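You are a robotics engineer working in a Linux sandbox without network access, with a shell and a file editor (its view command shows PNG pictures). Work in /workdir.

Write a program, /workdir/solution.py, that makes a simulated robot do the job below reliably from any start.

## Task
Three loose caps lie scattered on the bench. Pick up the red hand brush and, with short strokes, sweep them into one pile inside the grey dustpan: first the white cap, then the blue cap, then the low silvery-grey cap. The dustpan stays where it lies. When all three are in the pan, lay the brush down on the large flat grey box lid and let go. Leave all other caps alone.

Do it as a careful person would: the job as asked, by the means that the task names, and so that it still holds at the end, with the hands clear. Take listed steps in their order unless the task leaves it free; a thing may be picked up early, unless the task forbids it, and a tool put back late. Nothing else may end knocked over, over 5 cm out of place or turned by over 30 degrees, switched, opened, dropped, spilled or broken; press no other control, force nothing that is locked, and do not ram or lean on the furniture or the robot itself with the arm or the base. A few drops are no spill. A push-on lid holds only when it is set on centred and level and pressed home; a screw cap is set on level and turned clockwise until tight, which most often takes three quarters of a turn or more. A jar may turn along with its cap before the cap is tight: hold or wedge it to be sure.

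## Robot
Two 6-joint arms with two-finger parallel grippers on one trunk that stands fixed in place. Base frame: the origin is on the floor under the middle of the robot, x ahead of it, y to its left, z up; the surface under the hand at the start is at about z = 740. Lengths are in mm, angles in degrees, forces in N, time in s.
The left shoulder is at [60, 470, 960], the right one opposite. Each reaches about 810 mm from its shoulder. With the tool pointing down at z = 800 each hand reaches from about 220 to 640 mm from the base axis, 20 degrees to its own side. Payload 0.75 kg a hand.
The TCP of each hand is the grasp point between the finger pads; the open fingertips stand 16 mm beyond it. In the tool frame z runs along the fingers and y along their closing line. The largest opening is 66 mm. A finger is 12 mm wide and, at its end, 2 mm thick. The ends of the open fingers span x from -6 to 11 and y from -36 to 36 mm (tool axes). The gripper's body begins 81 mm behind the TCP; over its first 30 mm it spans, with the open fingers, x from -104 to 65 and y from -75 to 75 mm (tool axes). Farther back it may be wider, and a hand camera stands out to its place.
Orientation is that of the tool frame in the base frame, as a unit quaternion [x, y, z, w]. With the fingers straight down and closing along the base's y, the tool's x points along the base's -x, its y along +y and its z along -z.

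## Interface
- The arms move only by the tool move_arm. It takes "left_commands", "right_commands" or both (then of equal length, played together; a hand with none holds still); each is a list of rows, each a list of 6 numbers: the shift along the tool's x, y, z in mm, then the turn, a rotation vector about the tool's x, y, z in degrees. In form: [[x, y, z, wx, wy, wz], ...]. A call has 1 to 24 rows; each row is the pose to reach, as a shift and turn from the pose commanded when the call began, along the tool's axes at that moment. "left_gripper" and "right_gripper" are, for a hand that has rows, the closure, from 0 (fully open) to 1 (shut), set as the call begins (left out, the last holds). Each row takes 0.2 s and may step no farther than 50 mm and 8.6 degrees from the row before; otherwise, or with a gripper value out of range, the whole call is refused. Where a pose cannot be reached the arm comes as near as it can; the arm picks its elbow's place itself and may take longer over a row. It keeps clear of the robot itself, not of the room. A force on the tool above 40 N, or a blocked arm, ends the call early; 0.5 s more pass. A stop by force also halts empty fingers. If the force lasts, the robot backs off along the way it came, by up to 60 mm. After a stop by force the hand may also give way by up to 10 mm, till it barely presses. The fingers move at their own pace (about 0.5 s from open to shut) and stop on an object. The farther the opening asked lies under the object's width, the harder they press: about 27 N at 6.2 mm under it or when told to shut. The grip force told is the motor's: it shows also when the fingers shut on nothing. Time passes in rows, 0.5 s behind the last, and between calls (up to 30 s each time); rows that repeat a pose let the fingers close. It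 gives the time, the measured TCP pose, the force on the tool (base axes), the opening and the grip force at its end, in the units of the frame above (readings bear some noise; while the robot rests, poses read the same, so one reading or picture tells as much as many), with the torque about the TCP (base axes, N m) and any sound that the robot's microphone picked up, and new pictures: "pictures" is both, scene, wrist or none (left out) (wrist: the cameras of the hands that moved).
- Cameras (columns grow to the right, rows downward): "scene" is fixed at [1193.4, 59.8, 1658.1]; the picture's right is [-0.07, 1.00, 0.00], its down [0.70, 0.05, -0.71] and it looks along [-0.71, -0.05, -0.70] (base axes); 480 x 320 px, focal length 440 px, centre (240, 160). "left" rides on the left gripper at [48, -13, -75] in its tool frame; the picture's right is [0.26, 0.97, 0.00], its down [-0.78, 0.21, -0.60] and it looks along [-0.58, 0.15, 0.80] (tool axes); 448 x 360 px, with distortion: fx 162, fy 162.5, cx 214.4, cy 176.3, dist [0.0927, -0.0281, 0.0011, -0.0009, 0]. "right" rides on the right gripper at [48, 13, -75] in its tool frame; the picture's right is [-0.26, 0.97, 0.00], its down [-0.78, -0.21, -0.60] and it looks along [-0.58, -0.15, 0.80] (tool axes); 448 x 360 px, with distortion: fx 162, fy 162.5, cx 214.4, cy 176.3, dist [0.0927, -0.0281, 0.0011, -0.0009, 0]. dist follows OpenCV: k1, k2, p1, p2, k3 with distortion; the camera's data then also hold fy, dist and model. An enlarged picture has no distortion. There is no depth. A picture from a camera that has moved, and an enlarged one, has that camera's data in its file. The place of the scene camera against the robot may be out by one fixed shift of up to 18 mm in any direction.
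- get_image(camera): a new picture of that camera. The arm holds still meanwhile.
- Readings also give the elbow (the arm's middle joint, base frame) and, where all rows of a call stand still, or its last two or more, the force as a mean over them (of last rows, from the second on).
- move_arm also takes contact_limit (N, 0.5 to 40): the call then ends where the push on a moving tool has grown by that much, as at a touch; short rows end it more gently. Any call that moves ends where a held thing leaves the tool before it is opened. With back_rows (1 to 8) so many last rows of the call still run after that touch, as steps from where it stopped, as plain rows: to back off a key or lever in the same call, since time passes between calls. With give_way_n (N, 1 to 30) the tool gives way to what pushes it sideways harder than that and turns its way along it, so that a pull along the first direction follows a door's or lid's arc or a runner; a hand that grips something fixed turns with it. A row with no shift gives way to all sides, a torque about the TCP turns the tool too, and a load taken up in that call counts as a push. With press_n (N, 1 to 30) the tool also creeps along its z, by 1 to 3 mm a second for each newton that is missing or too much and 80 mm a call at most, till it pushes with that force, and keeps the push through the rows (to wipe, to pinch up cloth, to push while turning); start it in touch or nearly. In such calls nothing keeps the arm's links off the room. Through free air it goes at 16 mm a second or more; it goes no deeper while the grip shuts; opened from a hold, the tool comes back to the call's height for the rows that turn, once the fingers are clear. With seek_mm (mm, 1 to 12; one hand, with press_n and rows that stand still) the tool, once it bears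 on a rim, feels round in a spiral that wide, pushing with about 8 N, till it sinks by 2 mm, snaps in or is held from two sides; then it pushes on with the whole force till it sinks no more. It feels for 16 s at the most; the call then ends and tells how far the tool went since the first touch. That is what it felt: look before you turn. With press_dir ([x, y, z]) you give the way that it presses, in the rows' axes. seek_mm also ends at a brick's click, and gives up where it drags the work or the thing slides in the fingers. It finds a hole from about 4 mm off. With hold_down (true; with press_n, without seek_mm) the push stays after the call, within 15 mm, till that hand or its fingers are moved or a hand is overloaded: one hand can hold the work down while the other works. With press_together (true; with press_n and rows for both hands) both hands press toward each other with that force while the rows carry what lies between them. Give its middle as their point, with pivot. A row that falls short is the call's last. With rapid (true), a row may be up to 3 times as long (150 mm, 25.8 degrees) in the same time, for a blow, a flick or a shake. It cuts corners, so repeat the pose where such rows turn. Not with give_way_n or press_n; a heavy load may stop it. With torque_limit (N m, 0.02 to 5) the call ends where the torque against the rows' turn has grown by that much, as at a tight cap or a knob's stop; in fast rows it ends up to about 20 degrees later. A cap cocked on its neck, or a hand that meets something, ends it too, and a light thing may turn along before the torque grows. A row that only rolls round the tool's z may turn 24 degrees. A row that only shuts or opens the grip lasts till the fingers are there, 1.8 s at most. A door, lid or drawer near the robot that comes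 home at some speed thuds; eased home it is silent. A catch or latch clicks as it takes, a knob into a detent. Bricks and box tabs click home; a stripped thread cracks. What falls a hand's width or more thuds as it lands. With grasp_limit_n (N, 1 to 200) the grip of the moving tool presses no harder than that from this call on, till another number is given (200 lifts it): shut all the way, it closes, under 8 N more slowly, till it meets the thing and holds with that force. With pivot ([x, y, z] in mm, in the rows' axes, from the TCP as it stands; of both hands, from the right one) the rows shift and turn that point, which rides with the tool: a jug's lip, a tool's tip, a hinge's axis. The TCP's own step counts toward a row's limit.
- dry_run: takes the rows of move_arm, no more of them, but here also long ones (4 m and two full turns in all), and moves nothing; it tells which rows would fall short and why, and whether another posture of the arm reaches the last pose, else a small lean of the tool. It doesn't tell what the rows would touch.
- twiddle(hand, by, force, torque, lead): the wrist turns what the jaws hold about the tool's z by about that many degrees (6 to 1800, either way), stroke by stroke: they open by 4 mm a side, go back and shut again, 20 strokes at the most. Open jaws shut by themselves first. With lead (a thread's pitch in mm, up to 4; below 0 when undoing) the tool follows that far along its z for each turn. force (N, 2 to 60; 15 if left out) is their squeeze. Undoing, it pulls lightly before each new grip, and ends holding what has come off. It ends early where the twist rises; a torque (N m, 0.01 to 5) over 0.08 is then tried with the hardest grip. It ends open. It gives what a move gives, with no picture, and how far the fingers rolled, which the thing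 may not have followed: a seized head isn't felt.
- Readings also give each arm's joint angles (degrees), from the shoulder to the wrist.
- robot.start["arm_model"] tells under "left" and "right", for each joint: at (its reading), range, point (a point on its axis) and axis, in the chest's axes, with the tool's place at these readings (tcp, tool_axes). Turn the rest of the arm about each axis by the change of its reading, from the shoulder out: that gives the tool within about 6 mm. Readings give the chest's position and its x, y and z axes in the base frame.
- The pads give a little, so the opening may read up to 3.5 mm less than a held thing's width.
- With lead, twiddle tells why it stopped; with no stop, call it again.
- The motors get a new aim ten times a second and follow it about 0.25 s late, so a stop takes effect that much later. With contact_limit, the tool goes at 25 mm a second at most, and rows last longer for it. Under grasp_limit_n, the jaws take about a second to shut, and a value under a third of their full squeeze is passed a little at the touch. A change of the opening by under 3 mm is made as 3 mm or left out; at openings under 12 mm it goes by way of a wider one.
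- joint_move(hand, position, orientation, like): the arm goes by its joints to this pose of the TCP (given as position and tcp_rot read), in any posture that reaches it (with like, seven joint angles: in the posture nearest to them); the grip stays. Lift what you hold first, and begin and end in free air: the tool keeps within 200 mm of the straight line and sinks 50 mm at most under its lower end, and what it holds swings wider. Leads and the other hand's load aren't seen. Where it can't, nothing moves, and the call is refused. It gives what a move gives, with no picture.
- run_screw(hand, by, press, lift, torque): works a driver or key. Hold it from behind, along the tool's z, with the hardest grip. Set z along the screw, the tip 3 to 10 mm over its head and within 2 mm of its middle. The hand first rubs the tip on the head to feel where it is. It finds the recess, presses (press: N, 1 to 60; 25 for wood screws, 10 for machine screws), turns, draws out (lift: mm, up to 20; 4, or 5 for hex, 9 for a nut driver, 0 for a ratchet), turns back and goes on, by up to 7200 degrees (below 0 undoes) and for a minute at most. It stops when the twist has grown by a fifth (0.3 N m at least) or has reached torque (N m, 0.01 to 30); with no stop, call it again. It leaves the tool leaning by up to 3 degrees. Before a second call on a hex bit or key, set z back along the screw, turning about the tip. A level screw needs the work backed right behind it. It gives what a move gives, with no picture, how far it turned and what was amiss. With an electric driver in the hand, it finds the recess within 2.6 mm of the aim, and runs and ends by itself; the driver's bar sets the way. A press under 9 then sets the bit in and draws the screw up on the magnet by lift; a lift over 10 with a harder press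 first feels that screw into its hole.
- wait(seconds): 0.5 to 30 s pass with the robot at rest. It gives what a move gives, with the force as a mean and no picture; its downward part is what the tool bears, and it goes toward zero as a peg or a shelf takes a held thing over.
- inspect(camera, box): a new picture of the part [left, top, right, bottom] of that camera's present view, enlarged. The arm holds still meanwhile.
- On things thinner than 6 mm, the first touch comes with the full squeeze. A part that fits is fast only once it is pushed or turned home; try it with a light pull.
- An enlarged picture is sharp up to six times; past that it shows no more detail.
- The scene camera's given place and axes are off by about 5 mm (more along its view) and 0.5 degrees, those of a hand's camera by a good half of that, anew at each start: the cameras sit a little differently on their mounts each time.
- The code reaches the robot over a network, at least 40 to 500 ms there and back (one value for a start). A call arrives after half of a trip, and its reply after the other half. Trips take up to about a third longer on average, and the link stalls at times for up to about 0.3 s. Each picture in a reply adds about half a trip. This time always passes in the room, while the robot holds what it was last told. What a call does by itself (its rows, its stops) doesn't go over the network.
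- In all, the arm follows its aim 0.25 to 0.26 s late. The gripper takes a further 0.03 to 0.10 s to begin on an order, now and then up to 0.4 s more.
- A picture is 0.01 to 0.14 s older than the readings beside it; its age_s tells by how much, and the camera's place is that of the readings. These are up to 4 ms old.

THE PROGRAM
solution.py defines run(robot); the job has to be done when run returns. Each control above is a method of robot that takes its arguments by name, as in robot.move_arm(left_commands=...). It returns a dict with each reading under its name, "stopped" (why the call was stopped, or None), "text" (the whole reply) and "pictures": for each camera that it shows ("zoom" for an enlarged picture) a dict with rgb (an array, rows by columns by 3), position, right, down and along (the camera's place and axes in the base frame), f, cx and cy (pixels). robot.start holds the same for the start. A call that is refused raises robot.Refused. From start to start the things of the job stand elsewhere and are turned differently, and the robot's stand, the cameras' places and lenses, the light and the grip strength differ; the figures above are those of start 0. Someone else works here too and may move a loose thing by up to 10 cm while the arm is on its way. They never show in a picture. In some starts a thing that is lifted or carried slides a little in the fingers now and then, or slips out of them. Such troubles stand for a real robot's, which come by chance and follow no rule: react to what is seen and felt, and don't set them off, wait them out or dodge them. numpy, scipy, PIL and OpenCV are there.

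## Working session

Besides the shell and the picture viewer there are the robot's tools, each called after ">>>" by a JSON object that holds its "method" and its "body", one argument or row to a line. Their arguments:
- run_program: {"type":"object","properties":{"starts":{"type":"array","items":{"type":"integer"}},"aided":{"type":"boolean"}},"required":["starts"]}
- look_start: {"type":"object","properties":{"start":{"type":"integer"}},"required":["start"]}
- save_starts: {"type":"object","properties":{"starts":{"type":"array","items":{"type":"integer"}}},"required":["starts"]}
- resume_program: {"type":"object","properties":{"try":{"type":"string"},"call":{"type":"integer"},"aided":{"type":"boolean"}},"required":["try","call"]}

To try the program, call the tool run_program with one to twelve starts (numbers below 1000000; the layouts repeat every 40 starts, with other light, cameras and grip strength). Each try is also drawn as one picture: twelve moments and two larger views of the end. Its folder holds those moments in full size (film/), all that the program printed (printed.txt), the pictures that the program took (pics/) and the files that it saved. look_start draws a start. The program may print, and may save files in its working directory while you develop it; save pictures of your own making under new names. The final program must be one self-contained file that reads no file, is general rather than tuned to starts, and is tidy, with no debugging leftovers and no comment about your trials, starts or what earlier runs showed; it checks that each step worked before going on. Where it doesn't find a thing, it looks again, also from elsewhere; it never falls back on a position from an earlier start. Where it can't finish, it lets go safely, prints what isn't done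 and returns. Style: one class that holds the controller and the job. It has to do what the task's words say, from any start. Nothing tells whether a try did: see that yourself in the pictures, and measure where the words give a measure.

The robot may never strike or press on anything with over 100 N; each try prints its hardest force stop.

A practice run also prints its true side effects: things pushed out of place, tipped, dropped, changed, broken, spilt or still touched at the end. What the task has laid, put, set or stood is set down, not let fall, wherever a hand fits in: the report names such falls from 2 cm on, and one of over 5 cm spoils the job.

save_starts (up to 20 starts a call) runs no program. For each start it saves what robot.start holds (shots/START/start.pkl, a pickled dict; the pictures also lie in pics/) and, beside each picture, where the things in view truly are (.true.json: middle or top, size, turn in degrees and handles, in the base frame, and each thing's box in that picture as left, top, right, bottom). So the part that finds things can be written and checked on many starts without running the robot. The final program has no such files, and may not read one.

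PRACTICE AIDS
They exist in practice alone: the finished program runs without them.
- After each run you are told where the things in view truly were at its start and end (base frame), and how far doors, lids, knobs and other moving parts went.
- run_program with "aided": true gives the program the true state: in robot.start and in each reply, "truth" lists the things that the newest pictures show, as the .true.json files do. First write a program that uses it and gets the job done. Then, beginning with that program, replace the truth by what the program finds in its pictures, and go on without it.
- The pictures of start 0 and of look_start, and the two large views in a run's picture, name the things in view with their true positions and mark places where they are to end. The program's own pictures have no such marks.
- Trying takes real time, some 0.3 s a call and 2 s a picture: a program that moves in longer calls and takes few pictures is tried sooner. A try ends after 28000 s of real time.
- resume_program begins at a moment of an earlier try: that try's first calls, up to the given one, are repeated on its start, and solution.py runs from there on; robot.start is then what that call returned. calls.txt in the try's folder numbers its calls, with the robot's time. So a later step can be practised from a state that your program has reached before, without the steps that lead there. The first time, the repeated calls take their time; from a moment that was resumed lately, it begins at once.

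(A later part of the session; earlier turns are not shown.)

```bash
cd /workdir; python3 -c "
import json,pickle
for s in range(40):
    t=json.load(open(f'shots/{s}/pics/000_scene.true.json'))
    d=pickle.load(open(f'shots/{s}/start.pkl','rb'))
    print(s, d['pictures']['scene']['position'], d['pictures']['scene']['f'], d['chest position'], d['left_position'], d['right_position'],d['arm_model']['left']['point'][1],d['arm_model']['right']['point'][1])
    for x in t['things']:
        if 'size' in x: print('    ',x['name'],x['centre'],x['size'],x['yaw'],x['tilt'],x['foot_top_z'],x.get('handles',''))
"
python3 -c "
from PIL import Image
import pickle
for k in range(4):
    M=Image.new('RGB',(480*4,320*3))
    for i in range(10):
        s=k*10+i
        d=pickle.load(open(f'/workdir/shots/{s}/start.pkl','rb'))
        M.paste(Image.fromarray(d['pictures']['scene']['rgb']),((i%4)*480,(i//4)*320))
    M.save(f'/workdir/pics/m{k}.png')
"
```

```text
0 [1193.4   59.8 1658.1] 439.6 [-0.1, 0.2, 960.1] [345.1, 79.1, 989.0] [340.1, -243.0, 1095.8] [60.0, 470.0, 0.0] [60.0, -470.0, 0.0]
     hand brush [349.0, -351.0, 779.0] [284.0, 36.0, 78.0] -46.0 0 [740.0, 818.0] [[290.0, -290.0, 803.0]]
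     ribbed cap [607.0, -54.0, 753.0] [58.0, 58.0, 26.0] -121.0 0 [740.0, 766.0] 
     dustpan [494.0, 318.0, 772.0] [343.0, 245.0, 64.0] -87.0 0 [740.0, 804.0] [[489.0, 436.0, 789.0]]
     ribbed cap [436.0, -46.0, 753.0] [58.0, 58.0, 26.0] 19.0 0 [740.0, 766.0] 
     short-shot cap [331.0, 56.0, 748.0] [58.0, 58.0, 17.0] 116.0 0 [740.0, 757.0] 
     packing box lid [620.0, -324.0, 749.0] [318.0, 238.0, 18.0] 85.0 0 [740.0, 758.0] 
1 [ 162.2  870.7 1992.3] 411.9 [-0.1, 0.0, 959.9] [327.7, 134.6, 1044.3] [426.9, -271.5, 1011.6] [60.0, 470.0, 0.0] [60.0, -470.0, 0.0]
     hand brush [344.0, -335.0, 779.0] [284.0, 36.0, 78.0] 6.0 0 [740.0, 818.0] [[259.0, -344.0, 803.0]]
     ribbed cap [593.0, -17.0, 753.0] [58.0, 58.0, 26.0] -41.0 0 [740.0, 766.0] 
     dustpan [631.0, 334.0, 772.0] [343.0, 245.0, 64.0] 136.0 0 [740.0, 804.0] [[716.0, 251.0, 789.0]]
     ribbed cap [430.0, -25.0, 753.0] [58.0, 58.0, 26.0] 61.0 0 [740.0, 766.0] 
     short-shot cap [343.0, 98.0, 748.0] [58.0, 58.0, 17.0] 144.0 0 [740.0, 757.0] 
     packing box lid [640.0, -290.0, 749.0] [318.0, 238.0, 18.0] -90.0 0 [740.0, 758.0] 
2 [  489.3 -1000.8  1781.2] 424.1 [-0.1, 0.0, 960.2] [346.1, 73.9, 988.1] [312.1, -168.6, 1092.5] [60.0, 470.0, 0.0] [60.0, -470.0, 0.0]
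     hand brush [279.0, -293.0, 779.0] [284.0, 36.0, 78.0] 63.0 0 [740.0, 818.0] [[241.0, -369.0, 803.0]]
     ribbed cap [568.0, -47.0, 753.0] [58.0, 58.0, 26.0] 175.0 0 [740.0, 766.0] 
     dustpan [627.0, 219.0, 772.0] [343.0, 245.0, 64.0] 151.0 0 [740.0, 804.0] [[730.0, 160.0, 789.0]]
     ribbed cap [390.0, -55.0, 753.0] [58.0, 58.0, 26.0] -3.0 0 [740.0, 766.0] 
     short-shot cap [231.0, 39.0, 748.0] [58.0, 58.0, 17.0] -165.0 0 [740.0, 757.0] 
     packing box lid [555.0, -273.0, 749.0] [318.0, 238.0, 18.0] -88.0 0 [740.0, 758.0] 
3 [ 778.2 -511.3 1740.8] 299.6 [0.1, -0.0, 960.0] [350.5, 49.2, 988.3] [310.1, -170.2, 1064.9] [60.0, 470.0, 0.0] [60.0, -470.0, 0.0]
     hand brush [240.0, -185.0, 779.0] [284.0, 36.0, 78.0] -80.0 0 [740.0, 818.0] [[226.0, -102.0, 803.0]]
     ribbed cap [566.0, -104.0, 753.0] [58.0, 58.0, 26.0] 4.0 0 [740.0, 766.0] 
     dustpan [425.0, 294.0, 772.0] [343.0, 245.0, 64.0] -91.0 0 [740.0, 804.0] [[428.0, 412.0, 789.0]]
     ribbed cap [337.0, -46.0, 753.0] [58.0, 58.0, 26.0] 156.0 0 [740.0, 766.0] 
     short-shot cap [269.0, 49.0, 748.0] [58.0, 58.0, 17.0] -76.0 0 [740.0, 757.0] 
     packing box lid [540.0, -340.0, 749.0] [318.0, 238.0, 18.0] -90.0 0 [740.0, 758.0] 
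4 [ 579.8  646.2 1710.9] 322.3 [0.2, -0.1, 959.8] [266.6, 114.2, 1075.6] [319.0, -153.6, 1040.3] [60.0, 470.0, 0.0] [60.0, -470.0, 0.0]
     hand brush [379.0, -182.0, 779.0] [284.0, 36.0, 78.0] 100.0 0 [740.0, 818.0] [[394.0, -265.0, 803.0]]
     ribbed cap [526.0, -41.0, 753.0] [58.0, 58.0, 26.0] 153.0 0 [740.0, 766.0] 
     dustpan [572.0, 293.0, 772.0] [343.0, 245.0, 64.0] 62.0 0 [740.0, 804.0] [[516.0, 189.0, 789.0]]
     ribbed cap [400.0, 10.0, 753.0] [58.0, 58.0, 26.0] -90.0 0 [740.0, 766.0] 
     short-shot cap [264.0, 94.0, 748.0] [58.0, 58.0, 17.0] 130.0 0 [740.0, 757.0] 
     packing box lid [567.0, -292.0, 749.0] [318.0, 238.0, 18.0] 87.0 0 [740.0, 758.0] 
5 [ 463.6  707.  1690.9] 310.0 [0.1, -0.0, 960.3] [281.5, 70.3, 1048.1] [310.4, -170.5, 1065.3] [60.0, 470.0, 0.0] [60.0, -470.0, 0.0]
     hand brush [254.0, -257.0, 779.0] [284.0, 36.0, 78.0] -87.0 0 [740.0, 818.0] [[249.0, -173.0, 803.0]]
     ribbed cap [623.0, -106.0, 753.0] [58.0, 58.0, 26.0] 93.0 0 [740.0, 766.0] 
     dustpan [584.0, 315.0, 772.0] [343.0, 245.0, 64.0] -33.0 0 [740.0, 804.0] [[485.0, 380.0, 789.0]]
     ribbed cap [411.0, 12.0, 753.0] [58.0, 58.0, 26.0] 108.0 0 [740.0, 766.0] 
     short-shot cap [247.0, 86.0, 748.0] [58.0, 58.0, 17.0] 105.0 0 [740.0, 757.0] 
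     packing box lid [480.0, -322.0, 749.0] [318.0, 238.0, 18.0] 162.0 0 [740.0, 758.0] 
6 [ 958.6 -587.6 2070. ] 377.1 [-0.1, 0.0, 960.1] [373.1, 187.9, 989.2] [327.2, -135.2, 1045.1] [60.0, 470.0, 0.0] [60.0, -470.0, 0.0]
     hand brush [322.0, -199.0, 779.0] [284.0, 36.0, 78.0] 41.0 0 [740.0, 818.0] [[258.0, -255.0, 803.0]]
     ribbed cap [607.0, 80.0, 753.0] [58.0, 58.0, 26.0] -39.0 0 [740.0, 766.0] 
     dustpan [538.0, 385.0, 772.0] [343.0, 245.0, 64.0] -23.0 0 [740.0, 804.0] [[428.0, 431.0, 789.0]]
     ribbed cap [462.0, 77.0, 753.0] [58.0, 58.0, 26.0] -147.0 0 [740.0, 766.0] 
     short-shot cap [256.0, 123.0, 748.0] [58.0, 58.0, 17.0] -10.0 0 [740.0, 757.0] 
     packing box lid [597.0, -276.0, 749.0] [318.0, 238.0, 18.0] -81.0 0 [740.0, 758.0] 
7 [ 869.1 -619.6 1592.2] 278.4 [-0.1, 0.0, 959.9] [336.0, 111.9, 988.7] [317.2, -156.8, 1044.4] [60.0, 470.0, 0.0] [60.0, -470.0, 0.0]
     hand brush [361.0, -276.0, 779.0] [284.0, 36.0, 78.0] 88.0 0 [740.0, 818.0] [[357.0, -360.0, 803.0]]
     ribbed cap [588.0, -30.0, 753.0] [58.0, 58.0, 26.0] 134.0 0 [740.0, 766.0] 
     dustpan [506.0, 302.0, 772.0] [343.0, 245.0, 64.0] 2.0 0 [740.0, 804.0] [[388.0, 297.0, 789.0]]
     ribbed cap [434.0, 5.0, 753.0] [58.0, 58.0, 26.0] 8.0 0 [740.0, 766.0] 
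     short-shot cap [346.0, 107.0, 748.0] [58.0, 58.0, 17.0] 101.0 0 [740.0, 757.0] 
     packing box lid [603.0, -290.0, 749.0] [318.0, 238.0, 18.0] 92.0 0 [740.0, 758.0] 
8 [ 501.8 -843.1 1439.4] 296.2 [0.1, 0.2, 960.0] [380.4, 173.4, 990.4] [336.6, -110.3, 1025.0] [60.0, 470.0, 0.0] [60.0, -470.0, 0.0]
     hand brush [288.0, -254.0, 779.0] [284.0, 36.0, 78.0] -80.0 0 [740.0, 818.0] [[273.0, -171.0, 803.0]]
     ribbed cap [618.0, 60.0, 753.0] [58.0, 58.0, 26.0] -141.0 0 [740.0, 766.0] 
     dustpan [520.0, 330.0, 772.0] [343.0, 245.0, 64.0] -120.0 0 [740.0, 804.0] [[580.0, 432.0, 789.0]]
     ribbed cap [354.0, 56.0, 753.0] [58.0, 58.0, 26.0] -39.0 0 [740.0, 766.0] 
     short-shot cap [249.0, 148.0, 748.0] [58.0, 58.0, 17.0] -145.0 0 [740.0, 757.0] 
     packing box lid [537.0, -287.0, 749.0] [318.0, 238.0, 18.0] -89.0 0 [740.0, 758.0] 
9 [ 800.8  443.4 1696.7] 393.9 [0.1, -0.0, 960.1] [346.8, 70.6, 987.9] [316.0, -159.9, 1059.5] [60.0, 470.0, 0.0] [60.0, -470.0, 0.0]
     hand brush [307.0, -247.0, 779.0] [284.0, 36.0, 78.0] 63.0 0 [740.0, 818.0] [[269.0, -323.0, 803.0]]
     ribbed cap [596.0, -68.0, 753.0] [58.0, 58.0, 26.0] -67.0 0 [740.0, 766.0] 
     dustpan [627.0, 233.0, 772.0] [343.0, 245.0, 64.0] 171.0 0 [740.0, 804.0] [[744.0, 214.0, 789.0]]
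     ribbed cap [411.0, -36.0, 753.0] [58.0, 58.0, 26.0] -29.0 0 [740.0, 766.0] 
     short-shot cap [246.0, 30.0, 748.0] [58.0, 58.0, 17.0] -53.0 0 [740.0, 757.0] 
     packing box lid [590.0, -340.0, 749.0] [318.0, 238.0, 18.0] -90.0 0 [740.0, 758.0] 
10 [ 416.8  895.1 1461.9] 337.3 [0.2, 0.1, 960.0] [335.4, 113.6, 989.9] [330.4, -125.6, 989.4] [60.0, 470.0, 0.0] [60.0, -470.0, 0.0]
     hand brush [436.0, -242.0, 779.0] [284.0, 36.0, 78.0] 73.0 0 [740.0, 818.0] [[411.0, -323.0, 803.0]]
     ribbed cap [593.0, 33.0, 753.0] [58.0, 58.0, 26.0] -36.0 0 [740.0, 766.0] 
     dustpan [640.0, 319.0, 772.0] [343.0, 245.0, 64.0] 59.0 0 [740.0, 804.0] [[579.0, 218.0, 789.0]]
     ribbed cap [450.0, 10.0, 753.0] [58.0, 58.0, 26.0] -90.0 0 [740.0, 766.0] 
     short-shot cap [345.0, 107.0, 748.0] [58.0, 58.0, 17.0] 154.0 0 [740.0, 757.0] 
     packing box lid [640.0, -290.0, 749.0] [318.0, 238.0, 18.0] -90.0 0 [740.0, 758.0] 
11 [ 133.7 -853.8 1437.2] 381.3 [0.0, 0.0, 960.0] [350.6, 49.6, 1022.4] [332.3, -254.2, 1042.4] [60.0, 470.0, 0.0] [60.0, -470.0, 0.0]
     hand brush [297.0, -315.0, 779.0] [284.0, 36.0, 78.0] 58.0 0 [740.0, 818.0] [[252.0, -387.0, 803.0]]
     ribbed cap [551.0, -90.0, 753.0] [58.0, 58.0, 26.0] -48.0 0 [740.0, 766.0] 
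     dustpan [575.0, 255.0, 772.0] [343.0, 245.0, 64.0] -81.0 0 [740.0, 804.0] [[555.0, 372.0, 789.0]]
     ribbed cap [350.0, -40.0, 753.0] [58.0, 58.0, 26.0] -90.0 0 [740.0, 766.0] 
     short-shot cap [252.0, 51.0, 748.0] [58.0, 58.0, 17.0] 11.0 0 [740.0, 757.0] 
     packing box lid [540.0, -340.0, 749.0] [318.0, 238.0, 18.0] -90.0 0 [740.0, 758.0] 
12 [ 635.9 -769.7 1546.4] 287.9 [-0.0, 0.2, 960.1] [331.1, 126.7, 989.6] [307.3, -176.8, 1116.8] [60.0, 470.0, 0.0] [60.0, -470.0, 0.0]
     hand brush [280.0, -231.0, 779.0] [284.0, 36.0, 78.0] 87.0 0 [740.0, 818.0] [[276.0, -315.0, 803.0]]
     ribbed cap [572.0, -49.0, 753.0] [58.0, 58.0, 26.0] -113.0 0 [740.0, 766.0] 
     dustpan [599.0, 289.0, 772.0] [343.0, 245.0, 64.0] -129.0 0 [740.0, 804.0] [[674.0, 380.0, 789.0]]
     ribbed cap [397.0, 16.0, 753.0] [58.0, 58.0, 26.0] 35.0 0 [740.0, 766.0] 
     short-shot cap [298.0, 108.0, 748.0] [58.0, 58.0, 17.0] -88.0 0 [740.0, 757.0] 
     packing box lid [557.0, -312.0, 749.0] [318.0, 238.0, 18.0] -88.0 0 [740.0, 758.0] 
13 [  795.6 -1081.4  1690.4] 406.8 [0.0, 0.0, 959.9] [343.1, 87.3, 988.1] [346.4, -234.7, 1034.5] [60.0, 470.0, 0.0] [60.0, -470.0, 0.0]
     hand brush [305.0, -335.0, 779.0] [284.0, 36.0, 78.0] 44.0 0 [740.0, 818.0] [[244.0, -393.0, 803.0]]
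     ribbed cap [558.0, -62.0, 753.0] [58.0, 58.0, 26.0] 141.0 0 [740.0, 766.0] 
     dustpan [657.0, 264.0, 772.0] [343.0, 245.0, 64.0] 101.0 0 [740.0, 804.0] [[680.0, 148.0, 789.0]]
     ribbed cap [381.0, 7.0, 753.0] [58.0, 58.0, 26.0] -102.0 0 [740.0, 766.0] 
     short-shot cap [278.0, 104.0, 748.0] [58.0, 58.0, 17.0] -67.0 0 [740.0, 757.0] 
     packing box lid [565.0, -340.0, 749.0] [318.0, 238.0, 18.0] -90.0 0 [740.0, 758.0] 
14 [ 535.7  703.  1683.7] 294.7 [-0.1, 0.0, 960.0] [362.6, 302.5, 1109.0] [349.5, -57.3, 988.3] [60.0, 470.0, 0.0] [60.0, -470.0, 0.0]
     hand brush [468.0, -232.0, 779.0] [284.0, 36.0, 78.0] 86.0 0 [740.0, 818.0] [[462.0, -316.0, 803.0]]
     ribbed cap [704.0, 195.0, 753.0] [58.0, 58.0, 26.0] -164.0 0 [740.0, 766.0] 
     dustpan [620.0, 456.0, 772.0] [343.0, 245.0, 64.0] 171.0 0 [740.0, 804.0] [[737.0, 437.0, 789.0]]
     ribbed cap [450.0, 160.0, 753.0] [58.0, 58.0, 26.0] -90.0 0 [740.0, 766.0] 
     short-shot cap [271.0, 232.0, 748.0] [58.0, 58.0, 17.0] -119.0 0 [740.0, 757.0] 
     packing box lid [640.0, -140.0, 749.0] [318.0, 238.0, 18.0] -90.0 0 [740.0, 758.0] 
15 [ 753.4  445.2 1679. ] 349.9 [-0.0, 0.0, 960.1] [288.8, 31.3, 1037.9] [379.0, -318.4, 1018.9] [60.0, 470.0, 0.0] [60.0, -470.0, 0.0]
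     hand brush [277.0, -456.0, 779.0] [284.0, 36.0, 78.0] 77.0 0 [740.0, 818.0] [[259.0, -539.0, 803.0]]
     ribbed cap [618.0, -53.0, 753.0] [58.0, 58.0, 26.0] -43.0 0 [740.0, 766.0] 
     dustpan [593.0, 197.0, 772.0] [343.0, 245.0, 64.0] 159.0 0 [740.0, 804.0] [[704.0, 154.0, 789.0]]
     ribbed cap [413.0, -63.0, 753.0] [58.0, 58.0, 26.0] -178.0 0 [740.0, 766.0] 
     short-shot cap [346.0, 17.0, 748.0] [58.0, 58.0, 17.0] -176.0 0 [740.0, 757.0] 
     packing box lid [590.0, -390.0, 749.0] [318.0, 238.0, 18.0] -90.0 0 [740.0, 758.0] 
16 [ 583.5 -830.1 1478.5] 290.9 [-0.2, -0.0, 959.9] [282.8, 64.3, 1070.0] [339.6, -243.9, 1029.8] [60.0, 470.0, 0.0] [60.0, -470.0, 0.0]
     hand brush [307.0, -410.0, 779.0] [284.0, 36.0, 78.0] 82.0 0 [740.0, 818.0] [[295.0, -494.0, 803.0]]
     ribbed cap [571.0, -78.0, 753.0] [58.0, 58.0, 26.0] 91.0 0 [740.0, 766.0] 
     dustpan [655.0, 259.0, 772.0] [343.0, 245.0, 64.0] -171.0 0 [740.0, 804.0] [[772.0, 278.0, 789.0]]
     ribbed cap [383.0, -41.0, 753.0] [58.0, 58.0, 26.0] -110.0 0 [740.0, 766.0] 
     short-shot cap [253.0, 49.0, 748.0] [58.0, 58.0, 17.0] 157.0 0 [740.0, 757.0] 
     packing box lid [557.0, -316.0, 749.0] [318.0, 238.0, 18.0] 93.0 0 [740.0, 758.0] 
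17 [ 750.4  460.4 1725.8] 377.7 [-0.1, -0.1, 959.9] [341.2, 94.5, 1037.3] [295.7, -194.8, 1095.6] [60.0, 470.0, 0.0] [60.0, -470.0, 0.0]
     hand brush [341.0, -376.0, 779.0] [284.0, 36.0, 78.0] 96.0 0 [740.0, 818.0] [[350.0, -461.0, 803.0]]
     ribbed cap [604.0, -28.0, 753.0] [58.0, 58.0, 26.0] 45.0 0 [740.0, 766.0] 
     dustpan [507.0, 246.0, 772.0] [343.0, 245.0, 64.0] 109.0 0 [740.0, 804.0] [[546.0, 134.0, 789.0]]
     ribbed cap [354.0, -10.0, 753.0] [58.0, 58.0, 26.0] 174.0 0 [740.0, 766.0] 
     short-shot cap [280.0, 60.0, 748.0] [58.0, 58.0, 17.0] -90.0 0 [740.0, 757.0] 
     packing box lid [540.0, -340.0, 749.0] [318.0, 238.0, 18.0] -90.0 0 [740.0, 758.0] 
18 [  807.9 -1065.9  1632.2] 430.3 [0.1, -0.1, 959.9] [279.0, 80.6, 1053.8] [313.4, -165.3, 1064.2] [60.0, 470.0, 0.0] [60.0, -470.0, 0.0]
     hand brush [246.0, -210.0, 779.0] [284.0, 36.0, 78.0] 75.0 0 [740.0, 818.0] [[225.0, -292.0, 803.0]]
     ribbed cap [566.0, -70.0, 753.0] [58.0, 58.0, 26.0] -7.0 0 [740.0, 766.0] 
     dustpan [548.0, 266.0, 772.0] [343.0, 245.0, 64.0] 7.0 0 [740.0, 804.0] [[430.0, 251.0, 789.0]]
     ribbed cap [354.0, 15.0, 753.0] [58.0, 58.0, 26.0] 27.0 0 [740.0, 766.0] 
     short-shot cap [281.0, 115.0, 748.0] [58.0, 58.0, 17.0] 63.0 0 [740.0, 757.0] 
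     packing box lid [540.0, -290.0, 749.0] [318.0, 238.0, 18.0] -90.0 0 [740.0, 758.0] 
19 [ 505.7 -824.7 1463.3] 299.3 [0.1, 0.1, 960.1] [341.3, 95.1, 1014.5] [313.2, -164.1, 1073.0] [60.0, 470.0, 0.0] [60.0, -470.0, 0.0]
     hand brush [307.0, -340.0, 779.0] [284.0, 36.0, 78.0] 63.0 0 [740.0, 818.0] [[269.0, -416.0, 803.0]]
     ribbed cap [592.0, -39.0, 753.0] [58.0, 58.0, 26.0] -86.0 0 [740.0, 766.0] 
     dustpan [634.0, 249.0, 772.0] [343.0, 245.0, 64.0] 161.0 0 [740.0, 804.0] [[746.0, 212.0, 789.0]]
     ribbed cap [384.0, -22.0, 753.0] [58.0, 58.0, 26.0] 124.0 0 [740.0, 766.0] 
     short-shot cap [275.0, 93.0, 748.0] [58.0, 58.0, 17.0] 25.0 0 [740.0, 757.0] 
     packing box lid [590.0, -290.0, 749.0] [318.0, 238.0, 18.0] -90.0 0 [740.0, 758.0] 
20 [ 982.6  450.3 1533.7] 439.6 [-0.0, 0.1, 960.0] [329.8, 130.0, 1048.2] [330.4, -125.9, 989.1] [60.0, 470.0, 0.0] [60.0, -470.0, 0.0]
     hand brush [267.0, -291.0, 779.0] [284.0, 36.0, 78.0] 79.0 0 [740.0, 818.0] [[250.0, -375.0, 803.0]]
     ribbed cap [559.0, 12.0, 753.0] [58.0, 58.0, 26.0] -63.0 0 [740.0, 766.0] 
     dustpan [484.0, 256.0, 772.0] [343.0, 245.0, 64.0] -82.0 0 [740.0, 804.0] [[467.0, 374.0, 789.0]]
     ribbed cap [361.0, 12.0, 753.0] [58.0, 58.0, 26.0] -98.0 0 [740.0, 766.0] 
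     short-shot cap [276.0, 103.0, 748.0] [58.0, 58.0, 17.0] -24.0 0 [740.0, 757.0] 
     packing box lid [504.0, -228.0, 749.0] [318.0, 238.0, 18.0] 103.0 0 [740.0, 758.0] 
21 [ 793.8 -707.8 2042.1] 350.4 [-0.2, 0.1, 960.0] [307.5, 177.2, 1116.3] [325.4, -139.4, 1024.4] [60.0, 470.0, 0.0] [60.0, -470.0, 0.0]
     hand brush [328.0, -228.0, 779.0] [284.0, 36.0, 78.0] 104.0 0 [740.0, 818.0] [[348.0, -310.0, 803.0]]
     ribbed cap [610.0, 97.0, 753.0] [58.0, 58.0, 26.0] -142.0 0 [740.0, 766.0] 
     dustpan [551.0, 448.0, 772.0] [343.0, 245.0, 64.0] 176.0 0 [740.0, 804.0] [[669.0, 441.0, 789.0]]
     ribbed cap [334.0, 55.0, 753.0] [58.0, 58.0, 26.0] -105.0 0 [740.0, 766.0] 
     short-shot cap [344.0, 168.0, 748.0] [58.0, 58.0, 17.0] -177.0 0 [740.0, 757.0] 
     packing box lid [522.0, -320.0, 749.0] [318.0, 238.0, 18.0] 88.0 0 [740.0, 758.0] 
22 [ 707.2  866.6 1499.9] 352.1 [-0.1, 0.1, 960.2] [322.4, 146.9, 1061.0] [332.9, -119.7, 1012.7] [60.0, 470.0, 0.0] [60.0, -470.0, 0.0]
     hand brush [424.0, -251.0, 779.0] [284.0, 36.0, 78.0] -97.0 0 [740.0, 818.0] [[434.0, -167.0, 803.0]]
     ribbed cap [584.0, 71.0, 753.0] [58.0, 58.0, 26.0] 178.0 0 [740.0, 766.0] 
     dustpan [616.0, 387.0, 772.0] [343.0, 245.0, 64.0] -160.0 0 [740.0, 804.0] [[727.0, 429.0, 789.0]]
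     ribbed cap [410.0, 91.0, 753.0] [58.0, 58.0, 26.0] -116.0 0 [740.0, 766.0] 
     short-shot cap [310.0, 151.0, 748.0] [58.0, 58.0, 17.0] 83.0 0 [740.0, 757.0] 
     packing box lid [590.0, -240.0, 749.0] [318.0, 238.0, 18.0] -90.0 0 [740.0, 758.0] 
23 [ 969.1 -929.2 1773. ] 392.1 [0.0, -0.1, 959.9] [324.0, 142.5, 1064.5] [326.8, -135.7, 990.1] [60.0, 470.0, 0.0] [60.0, -470.0, 0.0]
     hand brush [361.0, -357.0, 779.0] [284.0, 36.0, 78.0] 1.0 0 [740.0, 818.0] [[276.0, -358.0, 803.0]]
     ribbed cap [597.0, 28.0, 753.0] [58.0, 58.0, 26.0] 47.0 0 [740.0, 766.0] 
     dustpan [688.0, 329.0, 772.0] [343.0, 245.0, 64.0] 134.0 0 [740.0, 804.0] [[770.0, 243.0, 789.0]]
     ribbed cap [433.0, -5.0, 753.0] [58.0, 58.0, 26.0] 146.0 0 [740.0, 766.0] 
     short-shot cap [315.0, 100.0, 748.0] [58.0, 58.0, 17.0] 93.0 0 [740.0, 757.0] 
     packing box lid [640.0, -290.0, 749.0] [318.0, 238.0, 18.0] -90.0 0 [740.0, 758.0] 
24 [ 753.4 -872.9 1606.9] 267.5 [0.1, 0.2, 960.1] [289.3, -5.3, 987.2] [325.3, -262.6, 1061.6] [60.0, 470.0, 0.0] [60.0, -470.0, 0.0]
     hand brush [319.0, -438.0, 779.0] [284.0, 36.0, 78.0] 44.0 0 [740.0, 818.0] [[258.0, -497.0, 803.0]]
     ribbed cap [661.0, -135.0, 753.0] [58.0, 58.0, 26.0] -69.0 0 [740.0, 766.0] 
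     dustpan [678.0, 148.0, 772.0] [343.0, 245.0, 64.0] 114.0 0 [740.0, 804.0] [[726.0, 39.0, 789.0]]
     ribbed cap [432.0, -140.0, 753.0] [58.0, 58.0, 26.0] 133.0 0 [740.0, 766.0] 
     short-shot cap [323.0, -49.0, 748.0] [58.0, 58.0, 17.0] 171.0 0 [740.0, 757.0] 
     packing box lid [610.0, -477.0, 749.0] [318.0, 238.0, 18.0] 85.0 0 [740.0, 758.0] 
25 [1250.8  211.3 1466.1] 439.6 [0.0, 0.1, 960.0] [361.6, 211.3, 1028.0] [333.4, -118.6, 989.7] [60.0, 470.0, 0.0] [60.0, -470.0, 0.0]
     hand brush [320.0, -291.0, 779.0] [284.0, 36.0, 78.0] 32.0 0 [740.0, 818.0] [[248.0, -336.0, 803.0]]
     ribbed cap [614.0, 99.0, 753.0] [58.0, 58.0, 26.0] -161.0 0 [740.0, 766.0] 
     dustpan [604.0, 387.0, 772.0] [343.0, 245.0, 64.0] 165.0 0 [740.0, 804.0] [[719.0, 357.0, 789.0]]
     ribbed cap [400.0, 110.0, 753.0] [58.0, 58.0, 26.0] -90.0 0 [740.0, 766.0] 
     short-shot cap [293.0, 202.0, 748.0] [58.0, 58.0, 17.0] -39.0 0 [740.0, 757.0] 
     packing box lid [590.0, -190.0, 749.0] [318.0, 238.0, 18.0] -90.0 0 [740.0, 758.0] 
26 [ 630.8 -668.4 1585.2] 274.7 [0.0, 0.0, 960.0] [320.0, 151.1, 1057.1] [335.9, -111.5, 1051.9] [60.0, 470.0, 0.0] [60.0, -470.0, 0.0]
     hand brush [322.0, -224.0, 779.0] [284.0, 36.0, 78.0] -153.0 0 [740.0, 818.0] [[398.0, -185.0, 803.0]]
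     ribbed cap [600.0, 56.0, 753.0] [58.0, 58.0, 26.0] 179.0 0 [740.0, 766.0] 
     dustpan [664.0, 377.0, 772.0] [343.0, 245.0, 64.0] 129.0 0 [740.0, 804.0] [[738.0, 284.0, 789.0]]
     ribbed cap [409.0, 62.0, 753.0] [58.0, 58.0, 26.0] 161.0 0 [740.0, 766.0] 
     short-shot cap [256.0, 132.0, 748.0] [58.0, 58.0, 17.0] 152.0 0 [740.0, 757.0] 
     packing box lid [590.0, -240.0, 749.0] [318.0, 238.0, 18.0] -90.0 0 [740.0, 758.0] 
27 [  848.1 -1011.2  1672.6] 397.8 [0.0, -0.1, 959.9] [323.0, 145.2, 1040.3] [335.6, -112.8, 989.3] [60.0, 470.0, 0.0] [60.0, -470.0, 0.0]
     hand brush [292.0, -346.0, 779.0] [284.0, 36.0, 78.0] 54.0 0 [740.0, 818.0] [[242.0, -415.0, 803.0]]
     ribbed cap [592.0, -13.0, 753.0] [58.0, 58.0, 26.0] 91.0 0 [740.0, 766.0] 
     dustpan [524.0, 424.0, 772.0] [343.0, 245.0, 64.0] -159.0 0 [740.0, 804.0] [[635.0, 466.0, 789.0]]
     ribbed cap [385.0, 61.0, 753.0] [58.0, 58.0, 26.0] 124.0 0 [740.0, 766.0] 
     short-shot cap [310.0, 160.0, 748.0] [58.0, 58.0, 17.0] 127.0 0 [740.0, 757.0] 
     packing box lid [561.0, -237.0, 749.0] [318.0, 238.0, 18.0] 80.0 0 [740.0, 758.0] 
28 [ 753.8  922.1 1513.7] 363.4 [-0.1, 0.1, 960.2] [385.8, 293.1, 1069.8] [345.5, -77.2, 988.1] [60.0, 470.0, 0.0] [60.0, -470.0, 0.0]
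     hand brush [325.0, -144.0, 779.0] [284.0, 36.0, 78.0] 28.0 0 [740.0, 818.0] [[250.0, -184.0, 803.0]]
     ribbed cap [650.0, 112.0, 753.0] [58.0, 58.0, 26.0] -116.0 0 [740.0, 766.0] 
     dustpan [608.0, 429.0, 772.0] [343.0, 245.0, 64.0] -112.0 0 [740.0, 804.0] [[652.0, 539.0, 789.0]]
     ribbed cap [405.0, 121.0, 753.0] [58.0, 58.0, 26.0] 59.0 0 [740.0, 766.0] 
     short-shot cap [313.0, 202.0, 748.0] [58.0, 58.0, 17.0] -100.0 0 [740.0, 757.0] 
     packing box lid [590.0, -190.0, 749.0] [318.0, 238.0, 18.0] -90.0 0 [740.0, 758.0] 
29 [ 559.6  795.  1418.5] 363.6 [-0.1, -0.0, 960.2] [284.0, 60.0, 1068.9] [440.7, -286.4, 1019.1] [60.0, 470.0, 0.0] [60.0, -470.0, 0.0]
     hand brush [327.0, -217.0, 779.0] [284.0, 36.0, 78.0] -86.0 0 [740.0, 818.0] [[321.0, -132.0, 803.0]]
     ribbed cap [639.0, -80.0, 753.0] [58.0, 58.0, 26.0] 114.0 0 [740.0, 766.0] 
     dustpan [679.0, 266.0, 772.0] [343.0, 245.0, 64.0] 174.0 0 [740.0, 804.0] [[797.0, 253.0, 789.0]]
     ribbed cap [413.0, 7.0, 753.0] [58.0, 58.0, 26.0] -140.0 0 [740.0, 766.0] 
     short-shot cap [342.0, 103.0, 748.0] [58.0, 58.0, 17.0] -65.0 0 [740.0, 757.0] 
     packing box lid [584.0, -324.0, 749.0] [318.0, 238.0, 18.0] -88.0 0 [740.0, 758.0] 
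     spare wear plate [780.0, -320.0, 751.0] [120.0, 90.0, 22.0] -90.0 0 [740.0, 762.0] 
30 [ 804.4 -814.5 1442.2] 288.0 [-0.1, -0.1, 960.1] [335.0, 114.5, 1025.6] [377.5, -180.4, 989.5] [60.0, 470.0, 0.0] [60.0, -470.0, 0.0]
     hand brush [266.0, -277.0, 779.0] [284.0, 36.0, 78.0] 71.0 0 [740.0, 818.0] [[239.0, -358.0, 803.0]]
     ribbed cap [556.0, -84.0, 753.0] [58.0, 58.0, 26.0] 59.0 0 [740.0, 766.0] 
     dustpan [611.0, 285.0, 772.0] [343.0, 245.0, 64.0] 121.0 0 [740.0, 804.0] [[673.0, 184.0, 789.0]]
     ribbed cap [380.0, 3.0, 753.0] [58.0, 58.0, 26.0] 20.0 0 [740.0, 766.0] 
     short-shot cap [320.0, 110.0, 748.0] [58.0, 58.0, 17.0] 33.0 0 [740.0, 757.0] 
     packing box lid [561.0, -350.0, 749.0] [318.0, 238.0, 18.0] -90.0 0 [740.0, 758.0] 
31 [ 756.5 -713.2 1676.1] 262.3 [0.0, 0.0, 960.2] [283.2, 62.0, 1054.4] [341.2, -242.8, 1094.2] [60.0, 470.0, 0.0] [60.0, -470.0, 0.0]
     hand brush [340.0, -355.0, 779.0] [284.0, 36.0, 78.0] -90.0 0 [740.0, 818.0] [[339.0, -271.0, 803.0]]
     ribbed cap [636.0, -111.0, 753.0] [58.0, 58.0, 26.0] -86.0 0 [740.0, 766.0] 
     dustpan [576.0, 268.0, 772.0] [343.0, 245.0, 64.0] 78.0 0 [740.0, 804.0] [[553.0, 152.0, 789.0]]
     ribbed cap [400.0, -40.0, 753.0] [58.0, 58.0, 26.0] -90.0 0 [740.0, 766.0] 
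     short-shot cap [225.0, 39.0, 748.0] [58.0, 58.0, 17.0] -10.0 0 [740.0, 757.0] 
     packing box lid [568.0, -399.0, 749.0] [318.0, 238.0, 18.0] -85.0 0 [740.0, 758.0] 
32 [ 817.2 -623.7 2033.8] 376.0 [-0.0, -0.1, 960.1] [328.4, 132.5, 1041.3] [273.4, -96.9, 1065.2] [60.0, 470.0, 0.0] [60.0, -470.0, 0.0]
     hand brush [350.0, -178.0, 770.0] [284.0, 36.0, 78.0] -116.0 177 [723.0, 818.0] [[388.0, -101.0, 751.0]]
     ribbed cap [575.0, -25.0, 753.0] [58.0, 58.0, 26.0] -38.0 0 [740.0, 766.0] 
     dustpan [442.0, 395.0, 772.0] [343.0, 245.0, 64.0] -16.0 0 [740.0, 804.0] [[328.0, 427.0, 789.0]]
     ribbed cap [359.0, 72.0, 753.0] [58.0, 58.0, 26.0] -126.0 0 [740.0, 766.0] 
     short-shot cap [229.0, 154.0, 748.0] [58.0, 58.0, 17.0] -159.0 0 [740.0, 757.0] 
     packing box lid [540.0, -240.0, 749.0] [318.0, 238.0, 18.0] -90.0 0 [740.0, 758.0] 
33 [ 357.6  844.2 1611.9] 328.4 [0.1, 0.1, 960.1] [310.6, 171.2, 1100.2] [332.2, -122.8, 1031.4] [60.0, 470.0, 0.0] [60.0, -470.0, 0.0]
     hand brush [390.0, -203.0, 779.0] [284.0, 36.0, 78.0] 45.0 0 [740.0, 818.0] [[330.0, -263.0, 803.0]]
     ribbed cap [615.0, 75.0, 753.0] [58.0, 58.0, 26.0] 154.0 0 [740.0, 766.0] 
     dustpan [619.0, 378.0, 772.0] [343.0, 245.0, 64.0] 85.0 0 [740.0, 804.0] [[608.0, 260.0, 789.0]]
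     ribbed cap [430.0, 73.0, 753.0] [58.0, 58.0, 26.0] 129.0 0 [740.0, 766.0] 
     short-shot cap [397.0, 164.0, 748.0] [58.0, 58.0, 17.0] -162.0 0 [740.0, 757.0] 
     packing box lid [640.0, -240.0, 749.0] [318.0, 238.0, 18.0] -90.0 0 [740.0, 758.0] 
34 [ 903.9 1005.1 1833.8] 439.6 [0.0, 0.0, 960.1] [322.1, 147.8, 1044.8] [276.2, -87.4, 1070.4] [60.0, 470.0, 0.0] [60.0, -470.0, 0.0]
     hand brush [312.0, -122.0, 779.0] [284.0, 36.0, 78.0] -64.0 0 [740.0, 818.0] [[275.0, -46.0, 803.0]]
     ribbed cap [560.0, 93.0, 753.0] [58.0, 58.0, 26.0] -35.0 0 [740.0, 766.0] 
     dustpan [526.0, 422.0, 772.0] [343.0, 245.0, 64.0] -174.0 0 [740.0, 804.0] [[644.0, 435.0, 789.0]]
     ribbed cap [414.0, 77.0, 753.0] [58.0, 58.0, 26.0] -71.0 0 [740.0, 766.0] 
     short-shot cap [251.0, 136.0, 748.0] [58.0, 58.0, 17.0] 29.0 0 [740.0, 757.0] 
     packing box lid [566.0, -251.0, 749.0] [318.0, 238.0, 18.0] 82.0 0 [740.0, 758.0] 
35 [ 765.4 -633.1 1654.5] 272.3 [0.1, -0.0, 960.0] [333.7, 118.8, 1023.8] [296.8, -193.4, 1100.4] [60.0, 470.0, 0.0] [60.0, -470.0, 0.0]
     hand brush [294.0, -236.0, 779.0] [284.0, 36.0, 78.0] 106.0 0 [740.0, 818.0] [[317.0, -318.0, 803.0]]
     ribbed cap [593.0, -123.0, 753.0] [58.0, 58.0, 26.0] -153.0 0 [740.0, 766.0] 
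     dustpan [494.0, 307.0, 772.0] [343.0, 245.0, 64.0] -20.0 0 [740.0, 804.0] [[382.0, 347.0, 789.0]]
     ribbed cap [350.0, -40.0, 753.0] [58.0, 58.0, 26.0] -90.0 0 [740.0, 766.0] 
     short-shot cap [264.0, 50.0, 748.0] [58.0, 58.0, 17.0] -140.0 0 [740.0, 757.0] 
     packing box lid [540.0, -340.0, 749.0] [318.0, 238.0, 18.0] -90.0 0 [740.0, 758.0] 
36 [ 590.1  611.4 1624.9] 344.8 [-0.1, -0.1, 960.1] [281.3, 73.2, 1048.8] [380.0, -302.4, 1014.2] [60.0, 470.0, 0.0] [60.0, -470.0, 0.0]
     hand brush [287.0, -445.0, 779.0] [284.0, 36.0, 78.0] 103.0 0 [740.0, 818.0] [[306.0, -528.0, 803.0]]
     ribbed cap [600.0, -70.0, 753.0] [58.0, 58.0, 26.0] -57.0 0 [740.0, 766.0] 
     dustpan [463.0, 285.0, 772.0] [343.0, 245.0, 64.0] -175.0 0 [740.0, 804.0] [[581.0, 294.0, 789.0]]
     ribbed cap [340.0, -50.0, 753.0] [58.0, 58.0, 26.0] 121.0 0 [740.0, 766.0] 
     short-shot cap [247.0, 55.0, 748.0] [58.0, 58.0, 17.0] -6.0 0 [740.0, 757.0] 
     packing box lid [513.0, -355.0, 749.0] [318.0, 238.0, 18.0] -80.0 0 [740.0, 758.0] 
     spare wear plate [730.0, -370.0, 751.0] [120.0, 90.0, 22.0] -90.0 0 [740.0, 762.0] 
37 [ 810.6 -596.  1708.2] 274.1 [0.2, 0.0, 959.9] [353.3, 14.4, 986.8] [391.2, -398.2, 1076.0] [60.0, 470.0, 0.0] [60.0, -470.0, 0.0]
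     hand brush [289.0, -409.0, 779.0] [284.0, 36.0, 78.0] 80.0 0 [740.0, 818.0] [[275.0, -492.0, 803.0]]
     ribbed cap [619.0, -124.0, 753.0] [58.0, 58.0, 26.0] -173.0 0 [740.0, 766.0] 
     dustpan [526.0, 182.0, 772.0] [343.0, 245.0, 64.0] 44.0 0 [740.0, 804.0] [[441.0, 100.0, 789.0]]
     ribbed cap [402.0, -101.0, 753.0] [58.0, 58.0, 26.0] -125.0 0 [740.0, 766.0] 
     short-shot cap [263.0, -11.0, 748.0] [58.0, 58.0, 17.0] -112.0 0 [740.0, 757.0] 
     packing box lid [548.0, -408.0, 749.0] [318.0, 238.0, 18.0] -90.0 0 [740.0, 758.0] 
38 [  290.9 -1099.5  1649.7] 439.6 [0.2, -0.1, 960.0] [329.6, 130.1, 1017.8] [272.1, -100.1, 1058.6] [60.0, 470.0, 0.0] [60.0, -470.0, 0.0]
     hand brush [315.0, -217.0, 779.0] [284.0, 36.0, 78.0] -52.0 0 [740.0, 818.0] [[262.0, -150.0, 803.0]]
     ribbed cap [598.0, -36.0, 753.0] [58.0, 58.0, 26.0] -87.0 0 [740.0, 766.0] 
     dustpan [508.0, 309.0, 772.0] [343.0, 245.0, 64.0] -64.0 0 [740.0, 804.0] [[456.0, 415.0, 789.0]]
     ribbed cap [400.0, 60.0, 753.0] [58.0, 58.0, 26.0] -90.0 0 [740.0, 766.0] 
     short-shot cap [233.0, 136.0, 748.0] [58.0, 58.0, 17.0] -96.0 0 [740.0, 757.0] 
     packing box lid [590.0, -240.0, 749.0] [318.0, 238.0, 18.0] -90.0 0 [740.0, 758.0] 
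39 [  954.6 -1161.6  2047.8] 439.6 [-0.1, 0.1, 959.9] [309.3, 174.1, 1111.8] [340.9, -93.3, 988.7] [60.0, 470.0, 0.0] [60.0, -470.0, 0.0]
     hand brush [283.0, -339.0, 779.0] [284.0, 36.0, 78.0] 105.0 0 [740.0, 818.0] [[305.0, -420.0, 803.0]]
     ribbed cap [604.0, 107.0, 753.0] [58.0, 58.0, 26.0] -159.0 0 [740.0, 766.0] 
     dustpan [547.0, 378.0, 772.0] [343.0, 245.0, 64.0] 120.0 0 [740.0, 804.0] [[606.0, 275.0, 789.0]]
     ribbed cap [350.0, 60.0, 753.0] [58.0, 58.0, 26.0] -90.0 0 [740.0, 766.0] 
     short-shot cap [261.0, 147.0, 748.0] [58.0, 58.0, 17.0] -160.0 0 [740.0, 757.0] 
     packing box lid [540.0, -240.0, 749.0] [318.0, 238.0, 18.0] -90.0 0 [740.0, 758.0] 
```

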